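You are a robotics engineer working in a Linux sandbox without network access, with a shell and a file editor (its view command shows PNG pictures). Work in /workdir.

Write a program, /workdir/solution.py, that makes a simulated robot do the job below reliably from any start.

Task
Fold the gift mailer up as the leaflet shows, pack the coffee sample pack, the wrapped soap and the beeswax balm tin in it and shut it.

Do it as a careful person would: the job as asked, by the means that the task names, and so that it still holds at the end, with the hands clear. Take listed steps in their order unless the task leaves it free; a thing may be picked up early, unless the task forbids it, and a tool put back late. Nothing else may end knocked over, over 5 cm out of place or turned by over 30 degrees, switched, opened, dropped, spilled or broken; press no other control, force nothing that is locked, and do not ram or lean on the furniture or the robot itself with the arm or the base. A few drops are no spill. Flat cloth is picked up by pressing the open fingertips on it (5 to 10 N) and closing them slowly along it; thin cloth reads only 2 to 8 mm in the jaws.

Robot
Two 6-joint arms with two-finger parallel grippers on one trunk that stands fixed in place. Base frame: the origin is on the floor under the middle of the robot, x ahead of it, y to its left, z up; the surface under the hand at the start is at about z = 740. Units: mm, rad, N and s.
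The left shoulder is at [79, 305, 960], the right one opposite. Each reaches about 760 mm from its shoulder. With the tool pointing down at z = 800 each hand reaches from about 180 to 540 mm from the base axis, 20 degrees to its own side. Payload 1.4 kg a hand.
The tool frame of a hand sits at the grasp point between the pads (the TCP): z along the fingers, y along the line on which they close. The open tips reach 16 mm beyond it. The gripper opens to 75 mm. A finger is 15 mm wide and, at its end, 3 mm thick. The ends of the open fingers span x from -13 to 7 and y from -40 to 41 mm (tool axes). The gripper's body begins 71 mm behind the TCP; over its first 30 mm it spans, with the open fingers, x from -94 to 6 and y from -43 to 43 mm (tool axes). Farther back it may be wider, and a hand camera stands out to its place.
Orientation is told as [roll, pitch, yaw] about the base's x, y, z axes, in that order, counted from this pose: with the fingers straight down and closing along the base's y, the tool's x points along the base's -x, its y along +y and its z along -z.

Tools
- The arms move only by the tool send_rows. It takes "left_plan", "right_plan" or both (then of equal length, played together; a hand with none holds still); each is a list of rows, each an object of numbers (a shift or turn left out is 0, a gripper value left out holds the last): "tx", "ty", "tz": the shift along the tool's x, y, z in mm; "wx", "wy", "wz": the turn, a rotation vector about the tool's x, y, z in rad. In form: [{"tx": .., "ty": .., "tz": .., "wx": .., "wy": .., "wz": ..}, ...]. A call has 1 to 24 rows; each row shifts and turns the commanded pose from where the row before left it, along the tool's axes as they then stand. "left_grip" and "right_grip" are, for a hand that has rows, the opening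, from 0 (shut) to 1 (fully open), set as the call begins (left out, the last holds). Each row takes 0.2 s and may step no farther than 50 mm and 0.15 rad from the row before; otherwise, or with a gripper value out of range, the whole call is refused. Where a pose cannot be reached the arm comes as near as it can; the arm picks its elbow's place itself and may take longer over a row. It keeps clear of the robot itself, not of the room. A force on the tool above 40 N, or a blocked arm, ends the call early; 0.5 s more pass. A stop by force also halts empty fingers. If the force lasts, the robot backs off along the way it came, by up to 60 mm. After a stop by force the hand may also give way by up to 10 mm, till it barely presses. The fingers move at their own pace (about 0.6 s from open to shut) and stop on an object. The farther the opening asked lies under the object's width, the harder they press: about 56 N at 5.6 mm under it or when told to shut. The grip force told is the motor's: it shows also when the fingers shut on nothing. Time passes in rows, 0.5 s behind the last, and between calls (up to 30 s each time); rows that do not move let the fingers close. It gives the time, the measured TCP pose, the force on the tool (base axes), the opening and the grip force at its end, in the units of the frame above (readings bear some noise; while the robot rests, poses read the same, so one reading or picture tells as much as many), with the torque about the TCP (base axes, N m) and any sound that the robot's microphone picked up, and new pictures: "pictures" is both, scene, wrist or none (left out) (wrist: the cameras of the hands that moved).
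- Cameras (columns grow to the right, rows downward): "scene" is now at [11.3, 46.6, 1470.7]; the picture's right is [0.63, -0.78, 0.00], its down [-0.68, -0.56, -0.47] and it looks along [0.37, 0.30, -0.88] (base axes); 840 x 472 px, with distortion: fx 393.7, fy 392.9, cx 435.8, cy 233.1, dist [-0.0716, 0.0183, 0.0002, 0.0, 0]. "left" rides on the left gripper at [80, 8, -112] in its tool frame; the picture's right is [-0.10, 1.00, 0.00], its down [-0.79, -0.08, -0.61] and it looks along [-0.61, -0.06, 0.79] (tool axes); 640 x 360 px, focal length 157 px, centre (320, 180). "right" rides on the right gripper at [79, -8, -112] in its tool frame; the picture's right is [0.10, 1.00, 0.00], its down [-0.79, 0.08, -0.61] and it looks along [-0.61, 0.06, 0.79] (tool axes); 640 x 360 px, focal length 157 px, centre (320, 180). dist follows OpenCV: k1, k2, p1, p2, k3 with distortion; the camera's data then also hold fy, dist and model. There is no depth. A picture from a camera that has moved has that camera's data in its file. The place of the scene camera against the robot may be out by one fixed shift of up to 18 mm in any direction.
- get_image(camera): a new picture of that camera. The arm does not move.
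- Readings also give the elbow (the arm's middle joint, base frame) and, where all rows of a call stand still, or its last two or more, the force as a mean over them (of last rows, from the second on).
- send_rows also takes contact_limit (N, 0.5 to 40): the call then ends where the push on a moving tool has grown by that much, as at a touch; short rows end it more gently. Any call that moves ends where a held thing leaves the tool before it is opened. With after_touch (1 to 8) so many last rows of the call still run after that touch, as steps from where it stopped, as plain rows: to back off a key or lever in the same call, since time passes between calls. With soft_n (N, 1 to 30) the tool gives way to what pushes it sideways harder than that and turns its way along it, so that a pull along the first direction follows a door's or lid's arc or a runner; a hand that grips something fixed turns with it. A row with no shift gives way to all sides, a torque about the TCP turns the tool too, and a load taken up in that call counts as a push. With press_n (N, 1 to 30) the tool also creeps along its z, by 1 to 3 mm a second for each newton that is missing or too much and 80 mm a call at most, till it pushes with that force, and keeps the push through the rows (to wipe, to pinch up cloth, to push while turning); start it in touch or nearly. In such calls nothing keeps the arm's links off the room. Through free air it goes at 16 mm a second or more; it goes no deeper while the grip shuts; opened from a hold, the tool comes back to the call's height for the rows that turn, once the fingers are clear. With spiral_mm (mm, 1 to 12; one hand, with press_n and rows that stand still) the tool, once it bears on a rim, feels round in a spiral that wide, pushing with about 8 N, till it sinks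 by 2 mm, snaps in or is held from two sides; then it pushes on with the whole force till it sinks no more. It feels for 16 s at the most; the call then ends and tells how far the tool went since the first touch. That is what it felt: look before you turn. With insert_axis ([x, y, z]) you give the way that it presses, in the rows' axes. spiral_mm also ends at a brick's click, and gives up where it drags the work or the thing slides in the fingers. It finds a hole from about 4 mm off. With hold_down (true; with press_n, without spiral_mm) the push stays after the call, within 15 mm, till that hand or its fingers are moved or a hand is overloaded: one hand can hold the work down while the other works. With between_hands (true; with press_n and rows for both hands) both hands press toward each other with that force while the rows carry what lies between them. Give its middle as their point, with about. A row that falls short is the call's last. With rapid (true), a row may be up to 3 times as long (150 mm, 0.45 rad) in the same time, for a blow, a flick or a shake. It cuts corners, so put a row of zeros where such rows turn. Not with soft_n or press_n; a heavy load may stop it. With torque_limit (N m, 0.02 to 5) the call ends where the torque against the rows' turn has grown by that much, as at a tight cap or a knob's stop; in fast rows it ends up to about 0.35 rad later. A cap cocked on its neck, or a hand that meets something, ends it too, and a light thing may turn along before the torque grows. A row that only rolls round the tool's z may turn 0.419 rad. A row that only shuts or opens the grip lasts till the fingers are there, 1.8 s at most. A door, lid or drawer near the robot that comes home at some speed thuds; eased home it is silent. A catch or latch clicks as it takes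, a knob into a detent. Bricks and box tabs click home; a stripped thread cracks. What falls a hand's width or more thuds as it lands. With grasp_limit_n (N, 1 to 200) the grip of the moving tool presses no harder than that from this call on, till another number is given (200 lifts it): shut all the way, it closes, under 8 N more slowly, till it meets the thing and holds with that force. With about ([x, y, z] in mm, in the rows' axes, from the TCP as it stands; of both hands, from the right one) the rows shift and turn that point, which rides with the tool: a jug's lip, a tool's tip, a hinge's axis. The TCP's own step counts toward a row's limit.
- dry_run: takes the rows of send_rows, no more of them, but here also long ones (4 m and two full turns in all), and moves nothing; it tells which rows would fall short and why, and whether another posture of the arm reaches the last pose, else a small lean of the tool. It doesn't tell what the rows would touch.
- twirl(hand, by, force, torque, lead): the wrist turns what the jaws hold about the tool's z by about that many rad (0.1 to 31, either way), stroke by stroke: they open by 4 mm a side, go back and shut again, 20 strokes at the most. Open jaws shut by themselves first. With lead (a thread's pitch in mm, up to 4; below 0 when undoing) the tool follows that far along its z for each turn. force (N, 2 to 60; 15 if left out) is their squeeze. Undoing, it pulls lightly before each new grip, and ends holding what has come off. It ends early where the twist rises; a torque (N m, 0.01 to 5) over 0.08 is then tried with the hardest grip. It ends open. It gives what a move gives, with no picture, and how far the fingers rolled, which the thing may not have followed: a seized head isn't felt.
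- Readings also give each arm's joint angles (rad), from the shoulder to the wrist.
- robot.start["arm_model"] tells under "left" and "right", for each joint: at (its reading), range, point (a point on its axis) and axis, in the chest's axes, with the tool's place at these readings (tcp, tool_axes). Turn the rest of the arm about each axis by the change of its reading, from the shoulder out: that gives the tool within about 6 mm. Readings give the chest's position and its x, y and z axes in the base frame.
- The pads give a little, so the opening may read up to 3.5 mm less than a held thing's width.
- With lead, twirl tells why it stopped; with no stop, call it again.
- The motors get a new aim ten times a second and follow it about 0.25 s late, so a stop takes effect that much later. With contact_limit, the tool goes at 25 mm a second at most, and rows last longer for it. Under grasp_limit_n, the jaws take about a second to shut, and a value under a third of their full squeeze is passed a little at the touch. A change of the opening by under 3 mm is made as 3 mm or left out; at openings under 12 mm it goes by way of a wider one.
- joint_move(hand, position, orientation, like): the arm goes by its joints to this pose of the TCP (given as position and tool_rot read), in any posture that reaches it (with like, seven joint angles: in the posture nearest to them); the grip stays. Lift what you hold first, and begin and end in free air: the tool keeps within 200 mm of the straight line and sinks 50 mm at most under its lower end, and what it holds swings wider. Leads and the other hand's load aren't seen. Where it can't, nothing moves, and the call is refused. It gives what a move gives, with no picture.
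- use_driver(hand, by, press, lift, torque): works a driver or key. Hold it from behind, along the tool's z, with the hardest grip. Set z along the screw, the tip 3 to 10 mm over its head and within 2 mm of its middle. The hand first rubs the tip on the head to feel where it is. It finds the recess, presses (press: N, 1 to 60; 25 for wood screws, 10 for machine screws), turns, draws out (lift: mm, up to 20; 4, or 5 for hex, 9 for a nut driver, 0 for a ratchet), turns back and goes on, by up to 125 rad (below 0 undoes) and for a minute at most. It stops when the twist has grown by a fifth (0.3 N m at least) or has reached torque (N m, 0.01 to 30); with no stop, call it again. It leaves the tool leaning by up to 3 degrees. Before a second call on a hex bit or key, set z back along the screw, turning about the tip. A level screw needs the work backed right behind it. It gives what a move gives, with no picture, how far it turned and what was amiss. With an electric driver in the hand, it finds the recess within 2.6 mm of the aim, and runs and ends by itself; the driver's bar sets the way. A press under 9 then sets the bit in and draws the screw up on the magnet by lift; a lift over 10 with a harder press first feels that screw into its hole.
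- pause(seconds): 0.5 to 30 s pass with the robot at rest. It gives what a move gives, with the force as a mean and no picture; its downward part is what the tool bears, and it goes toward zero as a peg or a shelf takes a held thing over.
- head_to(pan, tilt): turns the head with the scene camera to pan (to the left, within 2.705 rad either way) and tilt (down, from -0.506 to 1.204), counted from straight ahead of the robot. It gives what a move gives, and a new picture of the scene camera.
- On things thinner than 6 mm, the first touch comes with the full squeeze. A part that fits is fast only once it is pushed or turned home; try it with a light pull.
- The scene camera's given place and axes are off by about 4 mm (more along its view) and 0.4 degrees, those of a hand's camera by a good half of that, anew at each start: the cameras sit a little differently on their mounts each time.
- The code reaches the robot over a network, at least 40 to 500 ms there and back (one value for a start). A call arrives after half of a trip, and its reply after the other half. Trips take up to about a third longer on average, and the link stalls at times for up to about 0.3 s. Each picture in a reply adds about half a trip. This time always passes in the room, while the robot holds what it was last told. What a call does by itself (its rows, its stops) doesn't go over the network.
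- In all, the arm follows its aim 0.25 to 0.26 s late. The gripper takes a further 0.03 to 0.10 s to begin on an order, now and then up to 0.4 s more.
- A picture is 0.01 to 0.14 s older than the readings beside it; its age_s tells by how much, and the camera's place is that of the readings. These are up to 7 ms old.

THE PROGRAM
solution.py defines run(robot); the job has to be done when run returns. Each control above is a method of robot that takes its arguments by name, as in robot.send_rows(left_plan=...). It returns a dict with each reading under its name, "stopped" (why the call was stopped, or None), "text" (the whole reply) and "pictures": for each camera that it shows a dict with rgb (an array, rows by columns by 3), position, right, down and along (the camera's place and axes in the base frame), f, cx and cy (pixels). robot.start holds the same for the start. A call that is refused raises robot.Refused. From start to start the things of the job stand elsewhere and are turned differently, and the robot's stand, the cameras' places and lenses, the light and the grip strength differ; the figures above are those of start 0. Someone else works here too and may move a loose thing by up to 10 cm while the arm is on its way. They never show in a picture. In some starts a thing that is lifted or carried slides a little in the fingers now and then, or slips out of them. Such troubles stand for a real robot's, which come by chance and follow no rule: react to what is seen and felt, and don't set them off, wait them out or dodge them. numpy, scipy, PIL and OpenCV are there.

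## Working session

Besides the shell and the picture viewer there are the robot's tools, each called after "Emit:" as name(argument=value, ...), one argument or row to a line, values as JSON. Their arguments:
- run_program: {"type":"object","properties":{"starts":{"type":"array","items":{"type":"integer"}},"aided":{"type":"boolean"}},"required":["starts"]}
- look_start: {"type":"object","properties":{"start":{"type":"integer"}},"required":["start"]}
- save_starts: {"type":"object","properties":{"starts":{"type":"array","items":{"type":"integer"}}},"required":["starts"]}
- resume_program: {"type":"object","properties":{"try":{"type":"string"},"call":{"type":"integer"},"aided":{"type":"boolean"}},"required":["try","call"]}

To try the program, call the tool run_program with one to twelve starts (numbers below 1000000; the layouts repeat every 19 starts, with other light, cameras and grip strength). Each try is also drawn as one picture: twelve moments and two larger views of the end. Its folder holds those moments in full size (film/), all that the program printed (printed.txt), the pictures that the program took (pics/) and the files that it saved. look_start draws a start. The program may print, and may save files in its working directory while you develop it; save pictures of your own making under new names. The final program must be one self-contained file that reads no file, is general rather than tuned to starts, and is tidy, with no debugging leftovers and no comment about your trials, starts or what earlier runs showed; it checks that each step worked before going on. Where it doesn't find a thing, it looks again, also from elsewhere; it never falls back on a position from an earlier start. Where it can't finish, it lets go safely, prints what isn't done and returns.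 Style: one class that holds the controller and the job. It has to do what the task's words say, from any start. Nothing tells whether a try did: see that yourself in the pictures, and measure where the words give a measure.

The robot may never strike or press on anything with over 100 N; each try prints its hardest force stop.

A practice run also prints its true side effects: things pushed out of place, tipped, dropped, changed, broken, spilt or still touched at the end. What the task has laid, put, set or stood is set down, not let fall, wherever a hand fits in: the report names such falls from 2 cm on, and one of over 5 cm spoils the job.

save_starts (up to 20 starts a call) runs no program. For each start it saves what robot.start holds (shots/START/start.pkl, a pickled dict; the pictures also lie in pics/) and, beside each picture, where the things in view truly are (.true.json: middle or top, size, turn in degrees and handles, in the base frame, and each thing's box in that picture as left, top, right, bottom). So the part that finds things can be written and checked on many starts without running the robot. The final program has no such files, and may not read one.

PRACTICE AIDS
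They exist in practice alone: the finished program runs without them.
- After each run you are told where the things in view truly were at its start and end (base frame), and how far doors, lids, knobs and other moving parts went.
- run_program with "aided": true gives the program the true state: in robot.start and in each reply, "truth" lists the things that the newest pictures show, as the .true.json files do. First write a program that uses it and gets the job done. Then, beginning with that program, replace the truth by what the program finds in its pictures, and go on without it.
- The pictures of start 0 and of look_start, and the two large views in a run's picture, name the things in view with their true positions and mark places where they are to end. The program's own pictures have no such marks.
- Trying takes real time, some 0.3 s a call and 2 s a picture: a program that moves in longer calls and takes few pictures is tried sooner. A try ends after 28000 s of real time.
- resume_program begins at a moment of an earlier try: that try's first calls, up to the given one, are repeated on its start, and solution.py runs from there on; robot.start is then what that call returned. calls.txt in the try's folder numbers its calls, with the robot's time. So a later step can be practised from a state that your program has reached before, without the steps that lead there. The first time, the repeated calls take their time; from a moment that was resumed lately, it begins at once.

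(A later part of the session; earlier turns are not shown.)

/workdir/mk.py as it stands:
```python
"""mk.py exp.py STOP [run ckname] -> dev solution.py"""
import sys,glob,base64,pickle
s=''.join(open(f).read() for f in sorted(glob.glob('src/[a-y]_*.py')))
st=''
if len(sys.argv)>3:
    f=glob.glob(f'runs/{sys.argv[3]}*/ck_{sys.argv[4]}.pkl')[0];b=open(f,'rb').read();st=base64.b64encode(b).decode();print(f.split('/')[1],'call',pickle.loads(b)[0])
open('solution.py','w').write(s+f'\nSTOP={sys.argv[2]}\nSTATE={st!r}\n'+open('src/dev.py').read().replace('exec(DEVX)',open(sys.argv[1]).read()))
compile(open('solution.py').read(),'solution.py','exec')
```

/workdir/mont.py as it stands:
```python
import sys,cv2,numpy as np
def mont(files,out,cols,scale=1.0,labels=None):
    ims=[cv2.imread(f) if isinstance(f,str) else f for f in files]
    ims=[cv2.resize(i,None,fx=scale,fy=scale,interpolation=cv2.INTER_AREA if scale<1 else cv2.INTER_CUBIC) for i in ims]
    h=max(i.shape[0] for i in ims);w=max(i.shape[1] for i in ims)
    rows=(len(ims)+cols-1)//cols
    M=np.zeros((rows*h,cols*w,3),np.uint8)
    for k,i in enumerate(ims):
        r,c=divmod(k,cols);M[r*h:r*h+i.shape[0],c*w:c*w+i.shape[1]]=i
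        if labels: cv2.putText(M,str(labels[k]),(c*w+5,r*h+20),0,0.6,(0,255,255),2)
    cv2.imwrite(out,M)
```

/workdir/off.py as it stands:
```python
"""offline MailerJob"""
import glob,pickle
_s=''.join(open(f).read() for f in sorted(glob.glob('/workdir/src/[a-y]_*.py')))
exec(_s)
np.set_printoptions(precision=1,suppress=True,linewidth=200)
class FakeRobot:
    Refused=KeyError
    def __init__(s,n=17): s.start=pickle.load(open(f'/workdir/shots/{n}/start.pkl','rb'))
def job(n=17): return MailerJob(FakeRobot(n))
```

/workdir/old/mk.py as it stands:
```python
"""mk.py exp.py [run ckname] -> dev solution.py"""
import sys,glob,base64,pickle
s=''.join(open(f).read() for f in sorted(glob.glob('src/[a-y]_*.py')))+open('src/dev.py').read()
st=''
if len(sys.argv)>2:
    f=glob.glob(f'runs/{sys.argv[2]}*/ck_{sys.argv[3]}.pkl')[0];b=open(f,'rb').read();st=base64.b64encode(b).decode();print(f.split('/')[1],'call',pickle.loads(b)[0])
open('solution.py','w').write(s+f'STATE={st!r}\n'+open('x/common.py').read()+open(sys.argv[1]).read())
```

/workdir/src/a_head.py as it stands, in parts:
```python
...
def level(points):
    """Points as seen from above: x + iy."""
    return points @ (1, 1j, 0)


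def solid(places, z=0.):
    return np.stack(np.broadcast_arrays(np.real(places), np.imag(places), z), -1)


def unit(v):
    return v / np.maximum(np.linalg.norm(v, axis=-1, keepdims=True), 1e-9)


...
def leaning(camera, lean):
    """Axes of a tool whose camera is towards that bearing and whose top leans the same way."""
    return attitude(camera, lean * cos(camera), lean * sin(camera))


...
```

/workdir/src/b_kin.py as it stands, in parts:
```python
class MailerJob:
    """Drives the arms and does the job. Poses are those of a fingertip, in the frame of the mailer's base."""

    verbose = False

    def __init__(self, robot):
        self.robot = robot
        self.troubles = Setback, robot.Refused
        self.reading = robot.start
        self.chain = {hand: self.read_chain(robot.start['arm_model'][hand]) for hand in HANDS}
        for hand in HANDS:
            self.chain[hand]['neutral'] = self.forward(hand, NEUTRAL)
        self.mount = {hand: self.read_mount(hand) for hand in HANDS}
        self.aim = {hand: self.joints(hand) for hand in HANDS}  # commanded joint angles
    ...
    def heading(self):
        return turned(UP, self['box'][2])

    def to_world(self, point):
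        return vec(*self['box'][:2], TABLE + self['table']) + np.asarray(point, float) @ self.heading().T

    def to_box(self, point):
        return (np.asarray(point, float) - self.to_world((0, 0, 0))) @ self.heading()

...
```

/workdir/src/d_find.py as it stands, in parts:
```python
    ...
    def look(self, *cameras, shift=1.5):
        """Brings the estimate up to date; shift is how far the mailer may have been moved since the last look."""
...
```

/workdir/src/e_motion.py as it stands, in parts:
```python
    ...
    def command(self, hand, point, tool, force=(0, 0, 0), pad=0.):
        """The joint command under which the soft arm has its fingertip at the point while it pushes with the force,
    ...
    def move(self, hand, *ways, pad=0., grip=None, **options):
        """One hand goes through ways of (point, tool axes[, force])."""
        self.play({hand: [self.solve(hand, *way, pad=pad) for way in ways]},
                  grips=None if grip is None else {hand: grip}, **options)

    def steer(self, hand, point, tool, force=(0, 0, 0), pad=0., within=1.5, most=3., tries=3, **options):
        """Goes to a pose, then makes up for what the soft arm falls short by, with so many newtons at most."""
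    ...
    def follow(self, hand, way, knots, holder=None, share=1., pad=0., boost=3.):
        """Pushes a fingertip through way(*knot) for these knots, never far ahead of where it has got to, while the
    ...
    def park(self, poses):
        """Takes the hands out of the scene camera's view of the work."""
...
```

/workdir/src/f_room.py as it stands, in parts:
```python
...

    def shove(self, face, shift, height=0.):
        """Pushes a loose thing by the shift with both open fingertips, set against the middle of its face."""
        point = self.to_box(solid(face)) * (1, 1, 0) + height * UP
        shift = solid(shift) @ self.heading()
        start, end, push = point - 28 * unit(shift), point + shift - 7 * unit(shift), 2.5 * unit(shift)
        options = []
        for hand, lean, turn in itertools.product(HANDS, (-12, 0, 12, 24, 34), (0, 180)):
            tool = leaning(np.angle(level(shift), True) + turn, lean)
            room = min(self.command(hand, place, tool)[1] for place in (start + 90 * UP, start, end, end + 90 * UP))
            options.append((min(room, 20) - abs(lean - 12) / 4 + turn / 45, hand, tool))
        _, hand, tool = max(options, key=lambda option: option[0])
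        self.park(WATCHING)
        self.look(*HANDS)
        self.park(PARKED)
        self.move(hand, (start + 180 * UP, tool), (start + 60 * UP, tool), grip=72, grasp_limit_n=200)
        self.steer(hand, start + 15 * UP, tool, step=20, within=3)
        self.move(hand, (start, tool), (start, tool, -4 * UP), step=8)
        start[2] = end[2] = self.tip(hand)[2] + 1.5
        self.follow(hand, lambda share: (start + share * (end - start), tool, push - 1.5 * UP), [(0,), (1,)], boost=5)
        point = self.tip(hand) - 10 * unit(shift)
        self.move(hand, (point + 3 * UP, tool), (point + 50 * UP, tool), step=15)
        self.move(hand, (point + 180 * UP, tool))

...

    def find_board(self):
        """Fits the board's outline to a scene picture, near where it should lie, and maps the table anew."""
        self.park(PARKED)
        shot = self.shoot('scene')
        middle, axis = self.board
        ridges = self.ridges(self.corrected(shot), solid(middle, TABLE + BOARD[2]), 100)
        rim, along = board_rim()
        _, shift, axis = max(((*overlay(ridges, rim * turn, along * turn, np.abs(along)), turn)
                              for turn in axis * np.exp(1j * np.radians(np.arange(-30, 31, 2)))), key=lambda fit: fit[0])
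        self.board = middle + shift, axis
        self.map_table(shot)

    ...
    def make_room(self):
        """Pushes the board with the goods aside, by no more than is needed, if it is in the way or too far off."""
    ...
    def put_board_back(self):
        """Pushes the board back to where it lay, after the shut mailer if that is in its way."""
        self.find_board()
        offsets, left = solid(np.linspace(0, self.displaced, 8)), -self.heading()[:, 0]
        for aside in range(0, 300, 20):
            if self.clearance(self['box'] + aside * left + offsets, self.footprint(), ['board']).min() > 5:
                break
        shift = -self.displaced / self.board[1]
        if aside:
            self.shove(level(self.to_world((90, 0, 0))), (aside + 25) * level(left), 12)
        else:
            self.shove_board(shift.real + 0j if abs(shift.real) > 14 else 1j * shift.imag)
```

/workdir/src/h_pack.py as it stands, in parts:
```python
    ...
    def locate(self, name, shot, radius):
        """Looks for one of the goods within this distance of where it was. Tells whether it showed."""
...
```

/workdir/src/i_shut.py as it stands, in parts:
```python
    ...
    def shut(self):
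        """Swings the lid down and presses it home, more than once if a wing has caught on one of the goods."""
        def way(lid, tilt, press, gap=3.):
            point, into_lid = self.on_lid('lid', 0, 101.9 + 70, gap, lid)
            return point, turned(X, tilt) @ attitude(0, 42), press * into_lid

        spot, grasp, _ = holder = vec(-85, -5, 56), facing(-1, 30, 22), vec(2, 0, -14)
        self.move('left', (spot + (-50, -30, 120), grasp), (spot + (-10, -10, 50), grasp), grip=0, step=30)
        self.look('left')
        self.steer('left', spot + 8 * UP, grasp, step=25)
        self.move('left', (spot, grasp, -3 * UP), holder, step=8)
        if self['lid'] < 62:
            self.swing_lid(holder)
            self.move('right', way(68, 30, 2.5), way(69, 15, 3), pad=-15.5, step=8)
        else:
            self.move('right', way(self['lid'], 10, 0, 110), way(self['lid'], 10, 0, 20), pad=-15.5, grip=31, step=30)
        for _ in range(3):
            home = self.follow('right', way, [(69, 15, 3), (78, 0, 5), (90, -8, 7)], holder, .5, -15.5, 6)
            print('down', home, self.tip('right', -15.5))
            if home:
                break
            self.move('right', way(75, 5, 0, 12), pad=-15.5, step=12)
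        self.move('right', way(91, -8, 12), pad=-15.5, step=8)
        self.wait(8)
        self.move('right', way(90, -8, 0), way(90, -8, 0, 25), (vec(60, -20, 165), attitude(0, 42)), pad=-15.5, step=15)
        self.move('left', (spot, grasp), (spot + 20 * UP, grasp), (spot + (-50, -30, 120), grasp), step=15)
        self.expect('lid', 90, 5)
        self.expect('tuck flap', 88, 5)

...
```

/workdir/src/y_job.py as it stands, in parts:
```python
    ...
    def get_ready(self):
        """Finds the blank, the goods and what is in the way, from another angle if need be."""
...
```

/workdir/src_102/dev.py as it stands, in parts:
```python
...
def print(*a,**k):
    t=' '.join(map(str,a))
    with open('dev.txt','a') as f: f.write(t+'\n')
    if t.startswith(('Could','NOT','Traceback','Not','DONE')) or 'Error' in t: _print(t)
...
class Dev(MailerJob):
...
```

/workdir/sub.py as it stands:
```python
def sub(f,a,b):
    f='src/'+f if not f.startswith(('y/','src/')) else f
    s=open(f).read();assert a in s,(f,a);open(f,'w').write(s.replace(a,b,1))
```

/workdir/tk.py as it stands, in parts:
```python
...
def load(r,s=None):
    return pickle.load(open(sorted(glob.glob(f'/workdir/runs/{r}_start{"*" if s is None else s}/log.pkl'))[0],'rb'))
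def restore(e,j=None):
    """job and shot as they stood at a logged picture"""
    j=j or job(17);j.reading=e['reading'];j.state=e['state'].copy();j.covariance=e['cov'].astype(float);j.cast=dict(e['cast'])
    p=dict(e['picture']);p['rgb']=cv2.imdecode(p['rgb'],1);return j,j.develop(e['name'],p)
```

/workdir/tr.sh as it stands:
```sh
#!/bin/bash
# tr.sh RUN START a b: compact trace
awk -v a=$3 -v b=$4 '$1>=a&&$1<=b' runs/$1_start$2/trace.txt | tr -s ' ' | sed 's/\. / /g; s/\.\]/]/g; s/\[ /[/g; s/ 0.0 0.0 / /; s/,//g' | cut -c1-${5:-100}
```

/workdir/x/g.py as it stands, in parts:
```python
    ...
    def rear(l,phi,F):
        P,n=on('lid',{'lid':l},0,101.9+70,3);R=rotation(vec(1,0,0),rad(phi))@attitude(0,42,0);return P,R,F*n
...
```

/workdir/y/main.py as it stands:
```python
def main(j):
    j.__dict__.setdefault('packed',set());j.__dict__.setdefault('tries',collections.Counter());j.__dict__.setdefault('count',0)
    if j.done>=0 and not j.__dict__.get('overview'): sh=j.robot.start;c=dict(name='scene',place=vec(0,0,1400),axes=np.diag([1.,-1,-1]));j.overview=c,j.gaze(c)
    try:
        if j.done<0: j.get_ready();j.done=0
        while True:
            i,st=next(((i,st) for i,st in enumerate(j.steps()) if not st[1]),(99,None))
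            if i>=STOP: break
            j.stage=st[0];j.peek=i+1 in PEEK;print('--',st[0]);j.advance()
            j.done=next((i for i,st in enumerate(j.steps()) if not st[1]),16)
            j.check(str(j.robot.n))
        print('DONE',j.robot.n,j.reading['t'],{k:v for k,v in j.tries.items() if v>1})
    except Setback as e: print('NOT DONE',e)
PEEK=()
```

```bash
cd /workdir && python - <<'P'
s=open('src/f_room.py').read()
a=s.index('    def shove(self');b=s.index('    def find_board')
new='''    def shove(self, shift, rear, front=None):
        """Slides the mailer or the board by the shift, with both open fingertips set against the middle of its rear.
        Where they do not reach the rear of the board, they press on its front and pull."""
        shift = solid(shift) @ self.heading()
        ahead, bearing = unit(shift), np.angle(level(shift), True)
        point = self.to_box(solid(rear)) * (1, 1, 0) + 12 * (front is None) * UP
        strokes = [(0, bearing, point - 28 * ahead, point + shift - 7 * ahead, 2.5 * ahead - 1.5 * UP)]
        stances = [(-12, 0), (0, 0)]
        if front is not None:
            point = self.to_box(solid(front)) * (1, 1, 0) + BOARD[2] * UP - 10 * ahead
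            strokes.append((-15, bearing + 180, point, point + 1.15 * shift, 4.5 * ahead - 10 * UP))
            stances += [(12, 0), (12, 180), (24, 180), (34, 180)]
        options = []
        for hand, (lean, turn), (worth, camera, start, end, force) in itertools.product(HANDS, stances, strokes):
            tool = leaning(camera + turn, lean)
            room = min(self.command(hand, place, tool)[1] for place in (start + 180 * UP, start, end, end + 90 * UP))
            options.append((worth + min(room, 20) - abs(lean - 12) / 4 + turn / 45, hand, tool, start, end, force))
        _, hand, tool, start, end, force = max(options, key=lambda option: option[0])
        self.park(WATCHING)
        self.look(*HANDS)
        self.park(PARKED)
        self.move(hand, (start + 180 * UP, tool), (start + 60 * UP, tool), grip=72, grasp_limit_n=200)
        self.steer(hand, start + 25 * UP, tool, step=20, within=3)
        self.move(hand, (start + 15 * UP, tool), step=10)
        sag = (self.tip(hand) - start - 15 * UP) * UP
        self.move(hand, (start - sag, tool), (start - sag, tool, -4 * UP), step=8)
        start[2] = end[2] = self.tip(hand)[2] + 1 - sag[2]
        self.move(hand, (start, tool, force * UP), step=8)
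        self.follow(hand, lambda share: (start + share * (end - start), tool, force), [(0,), (1,)], boost=5)
        point = self.tip(hand) - 10 * ahead * (force[2] > -5)
        self.move(hand, (point + 3 * UP, tool), (point + 50 * UP, tool), step=15)
        self.move(hand, (point + 180 * UP, tool))

    def shove_board(self, shift):
        """Slides the board along its length (a real shift) or across it (an imaginary one), and finds it again."""
        middle, axis = self.board
        half = axis * shift / abs(shift) * BOARD[bool(shift.imag)] / 2
        self.shove(axis * shift, middle - half, middle + half)
        self.board = middle + axis * shift, axis
        self.find_board()
        self.displaced += self.board[0] - middle

'''
s=s[:a]+new+s[b:]
s=s.replace("self.shove(level(self.to_world((90, 0, 0))), (aside + 25) * level(left), 12)","self.shove((aside + 25) * level(left), level(self.to_world((90, 0, 0))))")
open('src/f_room.py','w').write(s)
P
cat > t43.py <<'P'
from tk import *
class Got(Exception): pass
def first(r,s):
    L=load(r,s);e=[e for e in L if e['name']=='scene'][0];j=job(s);C=j.covariance.copy()
    sh=restore(e,j)[1];j.state[:]=0;j.covariance=C;j.park=j.look=j.turn_head=lambda *a:None;j.shoot=lambda n:sh;j.get_ready();return j,L,sh
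np.set_printoptions(precision=0,suppress=True)
def mv(hand,*w,**k):
    import sys;f=sys._getframe(1).f_locals;o=max(f['options'],key=lambda o:o[0]);print('   ',round(o[0]),hand,j.to_world(f['start']),j.to_world(f['end']),f['force'],'tool z',np.round(j.heading()@f['tool'][:,2],2).tolist(),'x',np.round(j.heading()@f['tool'][:,0],2).tolist());raise Got()
for r,s in [('103',0),('103',11),('103',18)]:
    j,L,sh=first(r,s);sb=j.shove_board;plan=[]
    def rec(d): import sys;plan.append(sys._getframe(1).f_locals['shift']);raise Got(d)
    j.shove_board=rec
    try: j.make_room()
    except Got: pass
    print(s,plan,np.round(j.board[0]));j.move=mv;p=plan[0]
    for d in [1j*p.imag,p.real+0j,-p.real+0j,-1j*p.imag]:
        if not d: continue
        print('  ',d)
        try: sb(d)
        except Got: j.board=j.board[0]+j.board[1]*d,j.board[1]
P
python t43.py
```

```text
0 [np.complex128(-180+120j)] (448+13j)
   120j
    -22 left [404.   4. 749.] [269. -25. 749.] [ -4.   3. -10.] tool z [0.0, 0.0, -1.0] x [0.98, 0.21, 0.0]
   (-180+0j)
    24 left [297. 142. 741.] [340. -54. 741.] [-2. -2. -2.] tool z [0.04, -0.2, -0.98] x [-0.21, 0.96, -0.21]
   (180+0j)
    16 right [ 402. -343.  741.] [ 360. -146.  741.] [ 2.  2. -2.] tool z [0.0, 0.0, -1.0] x [-0.21, 0.98, 0.0]
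   -120j
    -7 left [250. -30. 741.] [387.  -0. 741.] [ 2. -2. -2.] tool z [-0.2, -0.04, -0.98] x [0.96, 0.21, -0.21]
11 [np.complex128(-60-40j)] (544-17j)
   (-0-40j)
    21 left [493.  48. 740.] [530.   0. 740.] [ 2.  1. -2.] tool z [0.25, -0.32, -0.91] x [-0.56, 0.72, -0.41]
   (-60+0j)
    7 right [ 474. -122.  748.] [ 420. -165.  748.] [  3.  -4. -10.] tool z [0.16, 0.13, -0.98] x [-0.77, -0.6, -0.21]
   (60+0j)
    24 right [ 397. -183.  740.] [ 461. -133.  740.] [-1.  2. -2.] tool z [0.16, 0.13, -0.98] x [-0.77, -0.6, -0.21]
   40j
    4 left [541. -13. 748.] [513.  23. 748.] [ -4.  -3. -10.] tool z [0.34, -0.44, -0.83] x [-0.51, 0.65, -0.56]
18 [np.complex128(-120-60j)] (327-57j)
   (-0-60j)
    5 right [367. -78. 748.] [ 428. -110.  748.] [  4.  -2. -10.] tool z [0.18, -0.1, -0.98] x [-0.87, 0.45, -0.21]
   (-120+0j)
    7 left [453.  55. 740.] [388. -70. 740.] [-1. -2. -2.] tool z [-0.1, -0.18, -0.98] x [0.45, 0.87, -0.21]
   (120+0j)
    10 right [ 252. -331.  740.] [ 317. -206.  740.] [ 1.  2. -2.] tool z [0.1, 0.18, -0.98] x [-0.45, -0.87, -0.21]
   60j
    18 right [ 454. -123.  740.] [382. -86. 740.] [-2.  1. -2.] tool z [0.18, -0.1, -0.98] x [-0.87, 0.45, -0.21]
```

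```bash
cd /workdir && python - <<'P'
from sub import sub
sub('f_room.py',"stances += [(12, 0), (12, 180), (24, 180), (34, 180)]","stances += itertools.product((12, 24, 34), (0, 180))")
P
python t43.py; python mk.py y/run.py 99
```

```text
0 [np.complex128(-180+120j)] (448+13j)
   120j
    14 left [529.  30. 741.] [391.   1. 741.] [-2.  2. -2.] tool z [0.55, 0.12, -0.83] x [-0.81, -0.17, -0.56]
   (-180+0j)
    24 left [297. 142. 741.] [340. -54. 741.] [-2. -2. -2.] tool z [0.04, -0.2, -0.98] x [-0.21, 0.96, -0.21]
   (180+0j)
    16 right [ 402. -343.  741.] [ 360. -146.  741.] [ 2.  2. -2.] tool z [0.0, 0.0, -1.0] x [-0.21, 0.98, 0.0]
   -120j
    2 left [375.  -3. 749.] [510.  26. 749.] [  4.  -3. -10.] tool z [0.4, 0.09, -0.91] x [-0.89, -0.19, -0.41]
11 [np.complex128(-60-40j)] (544-17j)
   (-0-40j)
    21 left [493.  48. 740.] [530.   0. 740.] [ 2.  1. -2.] tool z [0.25, -0.32, -0.91] x [-0.56, 0.72, -0.41]
   (-60+0j)
    7 right [ 474. -122.  748.] [ 420. -165.  748.] [  3.  -4. -10.] tool z [0.16, 0.13, -0.98] x [-0.77, -0.6, -0.21]
   (60+0j)
    24 right [ 397. -183.  740.] [ 461. -133.  740.] [-1.  2. -2.] tool z [0.16, 0.13, -0.98] x [-0.77, -0.6, -0.21]
   40j
    4 left [541. -13. 748.] [513.  23. 748.] [ -4.  -3. -10.] tool z [0.34, -0.44, -0.83] x [-0.51, 0.65, -0.56]
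18 [np.complex128(-120-60j)] (327-57j)
   (-0-60j)
    5 right [367. -78. 748.] [ 428. -110.  748.] [  4.  -2. -10.] tool z [0.18, -0.1, -0.98] x [-0.87, 0.45, -0.21]
   (-120+0j)
    17 right [453.  55. 740.] [388. -70. 740.] [-1. -2. -2.] tool z [0.19, 0.36, -0.91] x [-0.42, -0.81, -0.41]
   (120+0j)
    10 right [ 252. -331.  740.] [ 317. -206.  740.] [ 1.  2. -2.] tool z [0.1, 0.18, -0.98] x [-0.45, -0.87, -0.21]
   60j
    18 right [ 454. -123.  740.] [382. -86. 740.] [-2.  1. -2.] tool z [0.18, -0.1, -0.98] x [-0.87, 0.45, -0.21]
```

```bash
cd /workdir && python - <<'P'
import re,glob
for f in glob.glob('src/[a-y]_*.py'):
    s=open(f).read();o=s
    s=re.sub(r"print\('ear', (self\.follow\(.*boost=1\.5\)), self\.tip\(hand\)\)",r"\1",s)
    s=re.sub(r"print\('(?:wing|tuck)', (self\.follow\(.*holder\))\)",r"\1",s)
    s=re.sub(r" *print\('(?:slid|tips|edge|square|lock|locate|grip|down)',.*\n","",s)
    s=re.sub(r" *if self\.verbose: print.*\n","",s)
    s=s.replace("    verbose = False\n\n","")
    if s!=o: open(f,'w').write(s)
from sub import sub
sub('i_shut.py','''            home = self.follow('right', way, [(69, 15, 3), (78, 0, 5), (90, -8, 7)], holder, .5, -15.5, 6)
            if home:
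''','''            if self.follow('right', way, [(69, 15, 3), (78, 0, 5), (90, -8, 7)], holder, .5, -15.5, 6):
''')
P
grep -n "print" src/[a-z]_*.py | cut -c1-140
cat >> y/base.py <<'E'
def _follow(s,hand,*a,**k):
    r=MailerJob.follow(s,hand,*a,**k)
    if not r: print('follow short',s.robot.n,hand,s.tip(hand).round())
    return r
def _locate(s,name,shot,radius):
    r=MailerJob.locate(s,name,shot,radius);print('locate',name,shot['name'],r,s.to_box(s.goods[name][0]).round(),round(s.goods[name][1]-s['box'][2]));return r
def _shove(s,*a):
    print('shove',s.robot.n,np.round(a),np.round(s.board[0]),round(np.angle(s.board[1],True)),np.round(s.displaced));return MailerJob.shove(s,*a)
Dev.follow=_follow;Dev.locate=_locate;Dev.shove=_shove
E
cat y/base.py y/main.py > y/run.py; python mk.py y/run.py 99
```

```text
src/f_place.py:4:    def footprint(self, angles=None):
src/f_place.py:20:        room = self.clearance(poses, np.r_[self.footprint(), worksites])
src/f_place.py:25:        start, points = self['box'], self.footprint()
src/f_place.py:52:            room, best_room = self.clearance(np.array([self['box'], goal]), np.r_[self.footprint(), worksites])
src/f_room.py:63:            if self.clearance(poses, np.r_[self.footprint(angles), worksites], ['board']).min() < 10:
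src/f_room.py:70:        rim, blank = middle + axis * board_rim()[0], self.footprint()
src/f_room.py:90:            if self.clearance(self['box'] + aside * left + offsets, self.footprint(), ['board']).min() > 5:
src/y_job.py:38:            print(f'Could not {what} this time: {setback}.')
src/y_job.py:93:            print(f'Giving up: {setback}.')
src/y_job.py:95:            print('Not done:', ', '.join(what for what, done, *_ in self.steps() if not done) + '.')
src/y_job.py:97:            print('The mailer is folded, packed and shut.')
```

Emit:
run_program(
  starts=[11,18,2,4,6,8],
  aided=true,
)

```text
start 11: the program ran to its end; ended at 933 s after 597 calls; force stops 0; side effects: parcel board was pushed out of place; picture: runs/108_start11/film.png
truly, at the start (base frame, mm): gift mailer middle [392.0, 343.0, 741.0], turned -86.0 degrees; coffee sample pack middle [495.0, -70.0, 756.0], turned 128.0 degrees; gift mailer inside top [396.0, 343.0, 743.0], turned -86.0 degrees; wrapped soap middle [563.0, -17.0, 756.0], turned 128.0 degrees; beeswax balm tin middle [621.0, 28.0, 756.0], turned 128.0 degrees; gift mailer right front ear middle [325.0, 232.0, 741.0], turned to -0.0 degrees (shut 90.0, open 0.0); gift mailer front wall middle [317.0, 338.0, 741.0], turned to 0.0 degrees (shut 90.0, open 0.0); gift mailer right outer wall middle [399.0, 228.0, 741.0], turned to -0.0 degrees (shut 90.0, open 0.0); gift mailer right wall top middle [401.0, 198.0, 741.0], turned to -0.0 degrees (shut 90.0, open 0.0); gift mailer right inner wall middle [403.0, 169.0, 741.0], turned to 0.0 degrees (shut 90.0, open 0.0); gift mailer left front ear middle [311.0, 444.0, 741.0], turned to -0.0 degrees (shut 90.0, open 0.0); gift mailer right back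 ear middle [472.0, 242.0, 741.0], turned to 0.0 degrees (shut 90.0, open 0.0); gift mailer back wall middle [467.0, 347.0, 741.0], turned to -0.0 degrees (shut 90.0, open 0.0); gift mailer left outer wall middle [385.0, 457.0, 741.0], turned to -0.0 degrees (shut 90.0, open 0.0); gift mailer left wall top middle [383.0, 487.0, 741.0], turned to -0.0 degrees (shut 90.0, open 0.0); gift mailer left back ear middle [459.0, 453.0, 741.0], turned to 0.0 degrees (shut 90.0, open 0.0)
truly, at the end (base frame, mm): gift mailer middle [418.0, 97.0, 741.0], turned -83.0 degrees; coffee sample pack middle [424.0, 138.0, 751.0], turned 101.0 degrees; gift mailer inside top [422.0, 97.0, 743.0], turned -83.0 degrees; wrapped soap middle [531.0, -73.0, 756.0], turned 130.0 degrees; beeswax balm tin middle [587.0, -26.0, 756.0], turned 130.0 degrees; gift mailer right lid wing middle [478.0, 7.0, 842.0], turned to 0.1 degrees (shut 90.0, open 0.0); gift mailer tuck flap middle [456.0, 101.0, 910.0], turned to 24.4 degrees (shut 90.0, open 0.0); gift mailer right wall top middle [428.0, 12.0, 795.0], turned to 82.5 degrees (shut 90.0, open 0.0); gift mailer right front ear middle [400.0, 9.0, 767.0], turned to 89.4 degrees (shut 90.0, open 0.0); gift mailer right outer wall middle [429.0, 9.0, 768.0], turned to 89.5 degrees (shut 90.0, open 0.0); gift mailer right inner wall middle [428.0, 16.0, 770.0], turned to 96.7 degrees (shut 90.0, open 0.0); gift mailer lid middle [466.0, 102.0, 842.0], turned to 0.8 degrees (shut 90.0, open 0.0); gift mailer front wall middle [369.0, 91.0, 768.0], turned to 90.0 degrees (shut 90.0, open 0.0); goods board middle [520.0, -82.0, 744.0], turned 130.0 degrees; gift mailer left lid wing middle [455.0, 198.0, 842.0], turned to -0.3 degrees (shut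 90.0, open 0.0); gift mailer back wall middle [467.0, 103.0, 768.0], turned to 89.8 degrees (shut 90.0, open 0.0)
truly, parts that move: gift mailer right front ear turns from 90 (shut) to 0 (open) degrees: -0 at the start, -15.8 to 150.5 on the way, 89.4 at the end; gift mailer front wall turns from 90 (shut) to 0 (open) degrees: 0 at the start, 0 to 143.7 on the way, 90 at the end; gift mailer right outer wall turns from 90 (shut) to 0 (open) degrees: -0 at the start, -0 to 90.5 on the way, 89.5 at the end; gift mailer right wall top turns from 90 (shut) to 0 (open) degrees: -0 at the start, -0 to 98.9 on the way, 82.5 at the end; gift mailer right inner wall turns from 90 (shut) to 0 (open) degrees: 0 at the start, -0.1 to 108.5 on the way, 96.7 at the end; gift mailer left front ear turns from 90 (shut) to 0 (open) degrees: -0 at the start, -15.8 to 151.8 on the way, 89.4 at the end; gift mailer right back ear turns from 90 (shut) to 0 (open) degrees: 0 at the start, -2.4 to 143.1 on the way, 89.4 at the end; gift mailer back wall turns from 90 (shut) to 0 (open) degrees: -0 at the start, -0 to 136.3 on the way, 89.8 at the end
Could not pack the wrapped soap this time: the wrapped soap is no longer where it was.
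Could not pack the wrapped soap this time: the wrapped soap is no longer where it was.
Could not pack the wrapped soap this time: the wrapped soap is no longer where it was.
Could not pack the wrapped soap this time: the wrapped soap is no longer where it was.
Could not pack the wrapped soap this time: the wrapped soap is no longer where it was.
Could not pack the wrapped soap this time: the wrapped soap is no longer where it was.
NOT DONE six tries to pack the wrapped soap have failed

start 18: the program ran to its end; ended at 1376 s after 933 calls; force stops 1, the hardest at 40 N; side effects: none; picture: runs/108_start18/film.png
truly, at the start (base frame, mm): gift mailer middle [274.0, 232.0, 741.0], turned -5.0 degrees; coffee sample pack middle [279.0, -133.0, 756.0], turned 152.0 degrees; gift mailer inside top [275.0, 236.0, 743.0], turned -5.0 degrees; wrapped soap middle [319.0, -56.0, 756.0], turned 152.0 degrees; beeswax balm tin middle [353.0, 9.0, 756.0], turned 152.0 degrees; gift mailer back wall middle [281.0, 307.0, 741.0], turned to -0.0 degrees (shut 90.0, open 0.0); goods board middle [314.0, -66.0, 744.0], turned 152.0 degrees; gift mailer right back ear middle [386.0, 297.0, 741.0], turned to 0.0 degrees (shut 90.0, open 0.0); gift mailer lid middle [287.0, 381.0, 741.0], turned to -0.0 degrees (shut 90.0, open 0.0); gift mailer right outer wall middle [389.0, 222.0, 741.0], turned to -0.0 degrees (shut 90.0, open 0.0); gift mailer front wall middle [268.0, 157.0, 741.0], turned to 0.0 degrees (shut 90.0, open 0.0); gift mailer left back ear middle [175.0, 314.0, 741.0], turned to 0.0 degrees (shut 90.0, open 0.0); gift mailer left outer wall middle [160.0, 241.0, 741.0], turned to -0.0 degrees (shut 90.0, open 0.0); gift mailer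 right lid wing middle [382.0, 373.0, 741.0], turned to 0.0 degrees (shut 90.0, open 0.0); gift mailer right wall top middle [419.0, 220.0, 741.0], turned to -0.0 degrees (shut 90.0, open 0.0); gift mailer right front ear middle [374.0, 149.0, 741.0], turned to -0.0 degrees (shut 90.0, open 0.0)
truly, at the end (base frame, mm): gift mailer inside top [386.0, 205.0, 743.0], turned -71.0 degrees; goods board middle [330.0, -60.0, 744.0], turned 148.0 degrees; gift mailer left wall top middle [355.0, 284.0, 795.0], turned to 81.2 degrees (shut 90.0, open 0.0); gift mailer left outer wall middle [354.0, 287.0, 768.0], turned to 89.5 degrees (shut 90.0, open 0.0); gift mailer left lid wing middle [359.0, 276.0, 774.0], turned to 93.0 degrees (shut 90.0, open 0.0); gift mailer left inner wall middle [356.0, 280.0, 770.0], turned to 97.9 degrees (shut 90.0, open 0.0); gift mailer right wall top middle [410.0, 123.0, 795.0], turned to 81.5 degrees (shut 90.0, open 0.0); gift mailer right outer wall middle [411.0, 120.0, 768.0], turned to 89.5 degrees (shut 90.0, open 0.0); gift mailer right lid wing middle [408.0, 131.0, 774.0], turned to 88.8 degrees (shut 90.0, open 0.0); gift mailer right inner wall middle [409.0, 126.0, 770.0], turned to 97.6 degrees (shut 90.0, open 0.0); gift mailer lid middle [383.0, 204.0, 793.0], turned to 91.0 degrees (shut 90.0, open 0.0); gift mailer back wall middle [428.0, 219.0, 768.0], turned to 91.1 degrees (shut 90.0, open 0.0); gift mailer tuck flap middle [339.0, 188.0, 768.0], turned to 88.5 degrees (shut 90.0, open 0.0); gift mailer front wall middle [336.0, 187.0, 768.0], turned to 89.3 degrees (shut 90.0, open 0.0); yellow t-shirt middle [487.0, -335.0, 773.0], its own corners (two of the hem, then the upper outer ends) [[490.0, -401.0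, 741.0], [492.0, -345.0, 741.0], [585.0, -307.0, 741.0], [409.0, -393.0, 746.0]], the middle of its top edge [493.0, -253.0, 742.0], 20% lying open; checked napkin middle [477.0, 721.0, 765.0], its own corners [[446.0, 724.0, 741.0], [506.0, 648.0, 745.0], [552.0, 724.0, 779.0], [388.0, 753.0, 742.0]], 20% lying open
truly, parts that move: gift mailer back wall turns from 90 (shut) to 0 (open) degrees: -0 at the start, -0 to 137.2 on the way, 91.1 at the end; gift mailer right back ear turns from 90 (shut) to 0 (open) degrees: 0 at the start, -3.8 to 139.4 on the way, 89.4 at the end; gift mailer lid turns from 90 (shut) to 0 (open) degrees: -0 at the start, -2.1 to 91.5 on the way, 91 at the end; gift mailer right outer wall turns from 90 (shut) to 0 (open) degrees: -0 at the start, -0 to 90.5 on the way, 89.5 at the end; gift mailer front wall turns from 90 (shut) to 0 (open) degrees: 0 at the start, 0 to 146.8 on the way, 89.3 at the end; gift mailer left back ear turns from 90 (shut) to 0 (open) degrees: 0 at the start, -1.1 to 150 on the way, 89.4 at the end; gift mailer left outer wall turns from 90 (shut) to 0 (open) degrees: -0 at the start, -0 to 90.5 on the way, 89.5 at the end; gift mailer right lid wing turns from 90 (shut) to 0 (open) degrees: 0 at the start, -1.6 to 145.2 on the way, 88.8 at the end
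DONE 933 1375.6 {'make room': 5, 'fold in the right wing': 2, 'put the board back': 4}

start 2: the program ran to its end; ended at 1131 s after 702 calls; force stops 0; side effects: none; picture: runs/108_start2/film.png
truly, at the start (base frame, mm): gift mailer middle [369.0, 198.0, 741.0], turned -104.0 degrees; coffee sample pack middle [403.0, -112.0, 756.0], turned -2.0 degrees; gift mailer inside top [373.0, 197.0, 743.0], turned -104.0 degrees; wrapped soap middle [400.0, -199.0, 756.0], turned -2.0 degrees; beeswax balm tin middle [398.0, -272.0, 756.0], turned -2.0 degrees; gift mailer right outer wall middle [342.0, 86.0, 741.0], turned to -0.0 degrees (shut 90.0, open 0.0); gift mailer right front ear middle [272.0, 113.0, 741.0], turned to -0.0 degrees (shut 90.0, open 0.0); gift mailer right wall top middle [335.0, 58.0, 741.0], turned to -0.0 degrees (shut 90.0, open 0.0); gift mailer right inner wall middle [328.0, 29.0, 741.0], turned to 0.0 degrees (shut 90.0, open 0.0); goods board middle [400.0, -187.0, 744.0], turned -2.0 degrees; gift mailer right back ear middle [416.0, 77.0, 741.0], turned to 0.0 degrees (shut 90.0, open 0.0); gift mailer front wall middle [296.0, 216.0, 741.0], turned to 0.0 degrees (shut 90.0, open 0.0); gift mailer back wall middle [443.0, 180.0, 741.0], turned to -0.0 degrees (shut 90.0, open 0.0); gift mailer right lid wing middle [492.0, 69.0, 741.0], turned to 0.0 degrees (shut 90.0, open 0.0); gift mailer lid middle [515.0, 162.0, 741.0], turned to -0.0 degrees (shut 90.0, open 0.0); gift mailer left front ear middle [323.0, 319.0, 741.0], turned to -0.0 degrees (shut 90.0, open 0.0)
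truly, at the end (base frame, mm): gift mailer right wall top middle [426.0, 11.0, 795.0], turned to 80.4 degrees (shut 90.0, open 0.0); gift mailer right lid wing middle [426.0, 19.0, 773.0], turned to 88.8 degrees (shut 90.0, open 0.0); gift mailer right outer wall middle [427.0, 8.0, 768.0], turned to 89.5 degrees (shut 90.0, open 0.0); gift mailer right inner wall middle [426.0, 15.0, 770.0], turned to 98.7 degrees (shut 90.0, open 0.0); gift mailer lid middle [418.0, 96.0, 792.0], turned to 91.4 degrees (shut 90.0, open 0.0); goods board middle [400.0, -187.0, 744.0], turned -2.0 degrees; gift mailer front wall middle [368.0, 90.0, 768.0], turned to 89.2 degrees (shut 90.0, open 0.0); gift mailer left wall top middle [408.0, 180.0, 794.0], turned to 94.4 degrees (shut 90.0, open 0.0); gift mailer left lid wing middle [410.0, 172.0, 773.0], turned to 89.5 degrees (shut 90.0, open 0.0); gift mailer left outer wall middle [408.0, 184.0, 768.0], turned to 89.5 degrees (shut 90.0, open 0.0); gift mailer left inner wall middle [409.0, 177.0, 768.0], turned to 84.9 degrees (shut 90.0, open 0.0); checked napkin middle [577.0, 671.0, 765.0], its own corners [[546.0, 674.0, 741.0], [606.0, 598.0, 745.0], [652.0, 674.0, 779.0], [488.0, 703.0, 742.0]], 20% lying open; yellow t-shirt middle [587.0, -385.0, 773.0], its own corners (two of the hem, then the upper outer ends) [[590.0, -451.0, 741.0], [592.0, -395.0, 741.0], [685.0, -357.0, 741.0], [509.0, -443.0, 746.0]], the middle of its top edge [593.0, -303.0, 742.0], 20% lying open
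truly, parts that move: gift mailer right outer wall turns from 90 (shut) to 0 (open) degrees: -0 at the start, -0 to 90.5 on the way, 89.5 at the end; gift mailer right front ear turns from 90 (shut) to 0 (open) degrees: -0 at the start, -18.6 to 147.5 on the way, 89.4 at the end; gift mailer right wall top turns from 90 (shut) to 0 (open) degrees: -0 at the start, -0.1 to 98.4 on the way, 80.4 at the end; gift mailer right inner wall turns from 90 (shut) to 0 (open) degrees: 0 at the start, 0 to 107.8 on the way, 98.7 at the end; gift mailer right back ear turns from 90 (shut) to 0 (open) degrees: 0 at the start, -2.2 to 146.8 on the way, 89.4 at the end; gift mailer front wall turns from 90 (shut) to 0 (open) degrees: 0 at the start, 0 to 144.7 on the way, 89.2 at the end; gift mailer back wall turns from 90 (shut) to 0 (open) degrees: -0 at the start, -0 to 136.1 on the way, 91.2 at the end; gift mailer right lid wing turns from 90 (shut) to 0 (open) degrees: 0 at the start, -1.5 to 146.3 on the way, 88.8 at the end
DONE 702 1129.8 {'fold in the right wing': 2, 'crease the tuck flap': 2}

start 4: the program ran to its end; ended at 1184 s after 748 calls; force stops 0; side effects: none; picture: runs/108_start4/film.png
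truly, at the start (base frame, mm): gift mailer middle [348.0, 231.0, 741.0], turned -36.0 degrees; coffee sample pack middle [321.0, -233.0, 756.0], turned -178.0 degrees; gift mailer inside top [351.0, 234.0, 743.0], turned -36.0 degrees; wrapped soap middle [318.0, -146.0, 756.0], turned -178.0 degrees; beeswax balm tin middle [316.0, -73.0, 756.0], turned -178.0 degrees; goods board middle [319.0, -158.0, 744.0], turned -178.0 degrees; gift mailer front wall middle [304.0, 170.0, 741.0], turned to 0.0 degrees (shut 90.0, open 0.0); gift mailer right front ear middle [390.0, 108.0, 741.0], turned to -0.0 degrees (shut 90.0, open 0.0); gift mailer right outer wall middle [441.0, 163.0, 741.0], turned to -0.0 degrees (shut 90.0, open 0.0); gift mailer right wall top middle [465.0, 145.0, 741.0], turned to -0.0 degrees (shut 90.0, open 0.0); gift mailer right inner wall middle [489.0, 128.0, 741.0], turned to 0.0 degrees (shut 90.0, open 0.0); gift mailer back wall middle [393.0, 292.0, 741.0], turned to -0.0 degrees (shut 90.0, open 0.0); gift mailer right back ear middle [478.0, 228.0, 741.0], turned to 0.0 degrees (shut 90.0, open 0.0); gift mailer left front ear middle [219.0, 234.0, 741.0], turned to -0.0 degrees (shut 90.0, open 0.0); gift mailer left outer wall middle [256.0, 299.0, 741.0], turned to -0.0 degrees (shut 90.0, open 0.0); gift mailer left back ear middle [307.0, 353.0, 741.0], turned to 0.0 degrees (shut 90.0, open 0.0)
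truly, at the end (base frame, mm): gift mailer middle [387.0, 97.0, 741.0], turned -85.0 degrees; gift mailer right wall top middle [394.0, 12.0, 795.0], turned to 81.7 degrees (shut 90.0, open 0.0); gift mailer right lid wing middle [391.0, 20.0, 785.0], turned to 88.4 degrees (shut 90.0, open 0.0); gift mailer right outer wall middle [394.0, 9.0, 768.0], turned to 89.5 degrees (shut 90.0, open 0.0); gift mailer right inner wall middle [394.0, 16.0, 770.0], turned to 97.4 degrees (shut 90.0, open 0.0); gift mailer lid middle [389.0, 97.0, 804.0], turned to 78.0 degrees (shut 90.0, open 0.0); gift mailer tuck flap middle [342.0, 93.0, 790.0], turned to 99.3 degrees (shut 90.0, open 0.0); goods board middle [319.0, -158.0, 744.0], turned -178.0 degrees; gift mailer front wall middle [338.0, 93.0, 768.0], turned to 90.1 degrees (shut 90.0, open 0.0); gift mailer left lid wing middle [378.0, 173.0, 785.0], turned to 91.0 degrees (shut 90.0, open 0.0); gift mailer left wall top middle [380.0, 182.0, 795.0], turned to 82.7 degrees (shut 90.0, open 0.0); gift mailer left inner wall middle [380.0, 178.0, 770.0], turned to 96.5 degrees (shut 90.0, open 0.0); gift mailer left outer wall middle [379.0, 185.0, 768.0], turned to 89.5 degrees (shut 90.0, open 0.0); yellow t-shirt middle [487.0, -335.0, 773.0], its own corners (two of the hem, then the upper outer ends) [[490.0, -401.0, 741.0], [492.0, -345.0, 741.0], [585.0, -307.0, 741.0], [409.0, -393.0, 746.0]], the middle of its top edge [493.0, -253.0, 742.0], 20% lying open; checked napkin middle [477.0, 721.0, 765.0], its own corners [[446.0, 724.0, 741.0], [506.0, 648.0, 745.0], [552.0, 724.0, 779.0], [388.0, 753.0, 742.0]], 20% lying open; mailer leaflet middle [665.0, 260.0, 873.0], turned -107.0 degrees
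truly, parts that move: gift mailer front wall turns from 90 (shut) to 0 (open) degrees: 0 at the start, 0 to 146.7 on the way, 90.1 at the end; gift mailer right front ear turns from 90 (shut) to 0 (open) degrees: -0 at the start, -24.1 to 150.8 on the way, 89.4 at the end; gift mailer right outer wall turns from 90 (shut) to 0 (open) degrees: -0 at the start, -0 to 90.5 on the way, 89.5 at the end; gift mailer right wall top turns from 90 (shut) to 0 (open) degrees: -0 at the start, -0.1 to 98.9 on the way, 81.7 at the end; gift mailer right inner wall turns from 90 (shut) to 0 (open) degrees: 0 at the start, 0 to 109.3 on the way, 97.4 at the end; gift mailer back wall turns from 90 (shut) to 0 (open) degrees: -0 at the start, -0 to 137.4 on the way, 90.4 at the end; gift mailer right back ear turns from 90 (shut) to 0 (open) degrees: 0 at the start, -4 to 137.8 on the way, 89.4 at the end; gift mailer left front ear turns from 90 (shut) to 0 (open) degrees: -0 at the start, -24.1 to 157.2 on the way, 89.4 at the end
Could not pack the wrapped soap this time: the wrapped soap has been moved.
DONE 748 1182.9 {'prise up the front wall': 2, 'fold in the right ears': 2, 'pack the wrapped soap': 2}

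start 6: the program ran to its end; ended at 1443 s after 910 calls; force stops 0; side effects: none; picture: runs/108_start6/film.png
truly, at the start (base frame, mm): gift mailer middle [431.0, 188.0, 741.0], turned -157.0 degrees; coffee sample pack middle [626.0, -140.0, 756.0], turned -88.0 degrees; gift mailer inside top [433.0, 184.0, 743.0], turned -157.0 degrees; wrapped soap middle [539.0, -143.0, 756.0], turned -88.0 degrees; beeswax balm tin middle [466.0, -146.0, 756.0], turned -88.0 degrees; gift mailer right wall top middle [298.0, 130.0, 741.0], turned to -0.0 degrees (shut 90.0, open 0.0); gift mailer right outer wall middle [326.0, 142.0, 741.0], turned to -0.0 degrees (shut 90.0, open 0.0); gift mailer right inner wall middle [272.0, 119.0, 741.0], turned to -0.0 degrees (shut 90.0, open 0.0); gift mailer right front ear middle [304.0, 214.0, 741.0], turned to -0.0 degrees (shut 90.0, open 0.0); gift mailer right back ear middle [363.0, 78.0, 741.0], turned to 0.0 degrees (shut 90.0, open 0.0); gift mailer front wall middle [401.0, 257.0, 741.0], turned to 0.0 degrees (shut 90.0, open 0.0); gift mailer back wall middle [461.0, 119.0, 741.0], turned to -0.0 degrees (shut 90.0, open 0.0); gift mailer right lid wing middle [403.0, 12.0, 741.0], turned to 0.0 degrees (shut 90.0, open 0.0); gift mailer lid middle [491.0, 51.0, 741.0], turned to -0.0 degrees (shut 90.0, open 0.0); gift mailer left front ear middle [499.0, 298.0, 741.0], turned to -0.0 degrees (shut 90.0, open 0.0); gift mailer left outer wall middle [537.0, 234.0, 741.0], turned to -0.0 degrees (shut 90.0, open 0.0)
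truly, at the end (base frame, mm): gift mailer middle [421.0, 92.0, 741.0], turned -93.0 degrees; coffee sample pack middle [415.0, 130.0, 751.0], turned -78.0 degrees; gift mailer inside top [425.0, 92.0, 743.0], turned -93.0 degrees; wrapped soap middle [426.0, 39.0, 751.0], turned 175.0 degrees; beeswax balm tin middle [430.0, 89.0, 751.0], turned -179.0 degrees; gift mailer right lid wing middle [448.0, 11.0, 842.0], turned to 81.9 degrees (shut 90.0, open 0.0); gift mailer tuck flap middle [449.0, 91.0, 897.0], turned to 71.4 degrees (shut 90.0, open 0.0); gift mailer right wall top middle [417.0, 7.0, 795.0], turned to 82.5 degrees (shut 90.0, open 0.0); gift mailer lid middle [471.0, 90.0, 842.0], turned to -0.1 degrees (shut 90.0, open 0.0); gift mailer right outer wall middle [417.0, 4.0, 768.0], turned to 89.5 degrees (shut 90.0, open 0.0); gift mailer right inner wall middle [417.0, 11.0, 770.0], turned to 96.6 degrees (shut 90.0, open 0.0); gift mailer front wall middle [372.0, 95.0, 768.0], turned to 90.6 degrees (shut 90.0, open 0.0); gift mailer left lid wing middle [455.0, 167.0, 842.0], turned to 90.9 degrees (shut 90.0, open 0.0); gift mailer back wall middle [470.0, 90.0, 768.0], turned to 89.8 degrees (shut 90.0, open 0.0); gift mailer left wall top middle [425.0, 177.0, 795.0], turned to 83.0 degrees (shut 90.0, open 0.0); goods board middle [551.0, -143.0, 744.0], turned -88.0 degrees
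truly, parts that move: gift mailer right wall top turns from 90 (shut) to 0 (open) degrees: -0 at the start, -0.1 to 98.6 on the way, 82.5 at the end; gift mailer right outer wall turns from 90 (shut) to 0 (open) degrees: -0 at the start, -0 to 90.5 on the way, 89.5 at the end; gift mailer right inner wall turns from 90 (shut) to 0 (open) degrees: -0 at the start, -0 to 109.4 on the way, 96.6 at the end; gift mailer right front ear turns from 90 (shut) to 0 (open) degrees: -0 at the start, -19.2 to 154.2 on the way, 89.4 at the end; gift mailer right back ear turns from 90 (shut) to 0 (open) degrees: 0 at the start, -3.1 to 133.8 on the way, 89.4 at the end; gift mailer front wall turns from 90 (shut) to 0 (open) degrees: 0 at the start, 0 to 144.9 on the way, 90.6 at the end; gift mailer back wall turns from 90 (shut) to 0 (open) degrees: -0 at the start, -0 to 136.8 on the way, 89.8 at the end; gift mailer right lid wing turns from 90 (shut) to 0 (open) degrees: 0 at the start, -2.9 to 146.1 on the way, 81.9 at the end
Could not pack the beeswax balm tin this time: the beeswax balm tin is not in the fingers.
Could not fold in the right wing this time: the lid is not in the fingers.
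Could not fold in the right wing this time: the lid is not in the fingers.
Could not fold in the right wing this time: the lid is not in the fingers.
Could not fold in the right wing this time: the lid is not in the fingers.
Could not fold in the right wing this time: the lid is not in the fingers.
NOT DONE six tries to fold in the right wing have failed

start 8: the program ran to its end; ended at 1192 s after 697 calls; force stops 0; side effects: none; picture: runs/108_start8/film.png
truly, at the start (base frame, mm): gift mailer middle [394.0, 220.0, 741.0], turned -130.0 degrees; coffee sample pack middle [405.0, -133.0, 756.0], turned 83.0 degrees; gift mailer inside top [397.0, 217.0, 743.0], turned -130.0 degrees; wrapped soap middle [491.0, -144.0, 756.0], turned 83.0 degrees; beeswax balm tin middle [563.0, -153.0, 756.0], turned 83.0 degrees; gift mailer right front ear middle [269.0, 186.0, 741.0], turned to -0.0 degrees (shut 90.0, open 0.0); gift mailer right outer wall middle [320.0, 132.0, 741.0], turned to -0.0 degrees (shut 90.0, open 0.0); gift mailer right wall top middle [301.0, 109.0, 741.0], turned to -0.0 degrees (shut 90.0, open 0.0); gift mailer right inner wall middle [282.0, 87.0, 741.0], turned to 0.0 degrees (shut 90.0, open 0.0); gift mailer front wall middle [337.0, 268.0, 741.0], turned to 0.0 degrees (shut 90.0, open 0.0); gift mailer right back ear middle [383.0, 91.0, 741.0], turned to 0.0 degrees (shut 90.0, open 0.0); gift mailer back wall middle [452.0, 171.0, 741.0], turned to -0.0 degrees (shut 90.0, open 0.0); gift mailer right lid wing middle [447.0, 50.0, 741.0], turned to 0.0 degrees (shut 90.0, open 0.0); gift mailer left front ear middle [406.0, 349.0, 741.0], turned to -0.0 degrees (shut 90.0, open 0.0); gift mailer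 left outer wall middle [468.0, 308.0, 741.0], turned to -0.0 degrees (shut 90.0, open 0.0); gift mailer lid middle [509.0, 124.0, 741.0], turned to -0.0 degrees (shut 90.0, open 0.0)
truly, at the end (base frame, mm): gift mailer inside top [412.0, 96.0, 743.0], turned -84.0 degrees; gift mailer right wall top middle [417.0, 11.0, 795.0], turned to 83.3 degrees (shut 90.0, open 0.0); gift mailer right lid wing middle [417.0, 19.0, 773.0], turned to 89.0 degrees (shut 90.0, open 0.0); gift mailer right outer wall middle [417.0, 7.0, 768.0], turned to 89.5 degrees (shut 90.0, open 0.0); gift mailer right inner wall middle [416.0, 14.0, 770.0], turned to 95.9 degrees (shut 90.0, open 0.0); gift mailer lid middle [409.0, 96.0, 792.0], turned to 91.3 degrees (shut 90.0, open 0.0); goods board middle [479.0, -143.0, 744.0], turned 83.0 degrees; gift mailer front wall middle [359.0, 90.0, 768.0], turned to 89.2 degrees (shut 90.0, open 0.0); gift mailer back wall middle [456.0, 100.0, 768.0], turned to 91.3 degrees (shut 90.0, open 0.0); gift mailer left wall top middle [400.0, 180.0, 795.0], turned to 83.8 degrees (shut 90.0, open 0.0); gift mailer left outer wall middle [399.0, 184.0, 768.0], turned to 89.5 degrees (shut 90.0, open 0.0); gift mailer left inner wall middle [400.0, 176.0, 770.0], turned to 95.4 degrees (shut 90.0, open 0.0); yellow t-shirt middle [637.0, -335.0, 773.0], its own corners (two of the hem, then the upper outer ends) [[640.0, -401.0, 741.0], [642.0, -345.0, 741.0], [735.0, -307.0, 741.0], [559.0, -393.0, 746.0]], the middle of its top edge [643.0, -253.0, 742.0], 20% lying open; checked napkin middle [627.0, 721.0, 765.0], its own corners [[596.0, 724.0, 741.0], [656.0, 648.0, 745.0], [702.0, 724.0, 779.0], [538.0, 753.0, 742.0]], 20% lying open
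truly, parts that move: gift mailer right front ear turns from 90 (shut) to 0 (open) degrees: -0 at the start, -19.7 to 153.1 on the way, 89.4 at the end; gift mailer right outer wall turns from 90 (shut) to 0 (open) degrees: -0 at the start, -0 to 90.5 on the way, 89.5 at the end; gift mailer right wall top turns from 90 (shut) to 0 (open) degrees: -0 at the start, -0.1 to 99.3 on the way, 83.3 at the end; gift mailer right inner wall turns from 90 (shut) to 0 (open) degrees: 0 at the start, 0 to 107.2 on the way, 95.9 at the end; gift mailer front wall turns from 90 (shut) to 0 (open) degrees: 0 at the start, 0 to 145.1 on the way, 89.2 at the end; gift mailer right back ear turns from 90 (shut) to 0 (open) degrees: 0 at the start, -3.2 to 143.9 on the way, 89.4 at the end; gift mailer back wall turns from 90 (shut) to 0 (open) degrees: -0 at the start, -0 to 136.9 on the way, 91.3 at the end; gift mailer right lid wing turns from 90 (shut) to 0 (open) degrees: 0 at the start, -1.3 to 153.8 on the way, 89 at the end
DONE 697 1190.3 {'prise up the tuck flap': 2, 'crease the tuck flap': 2}
```

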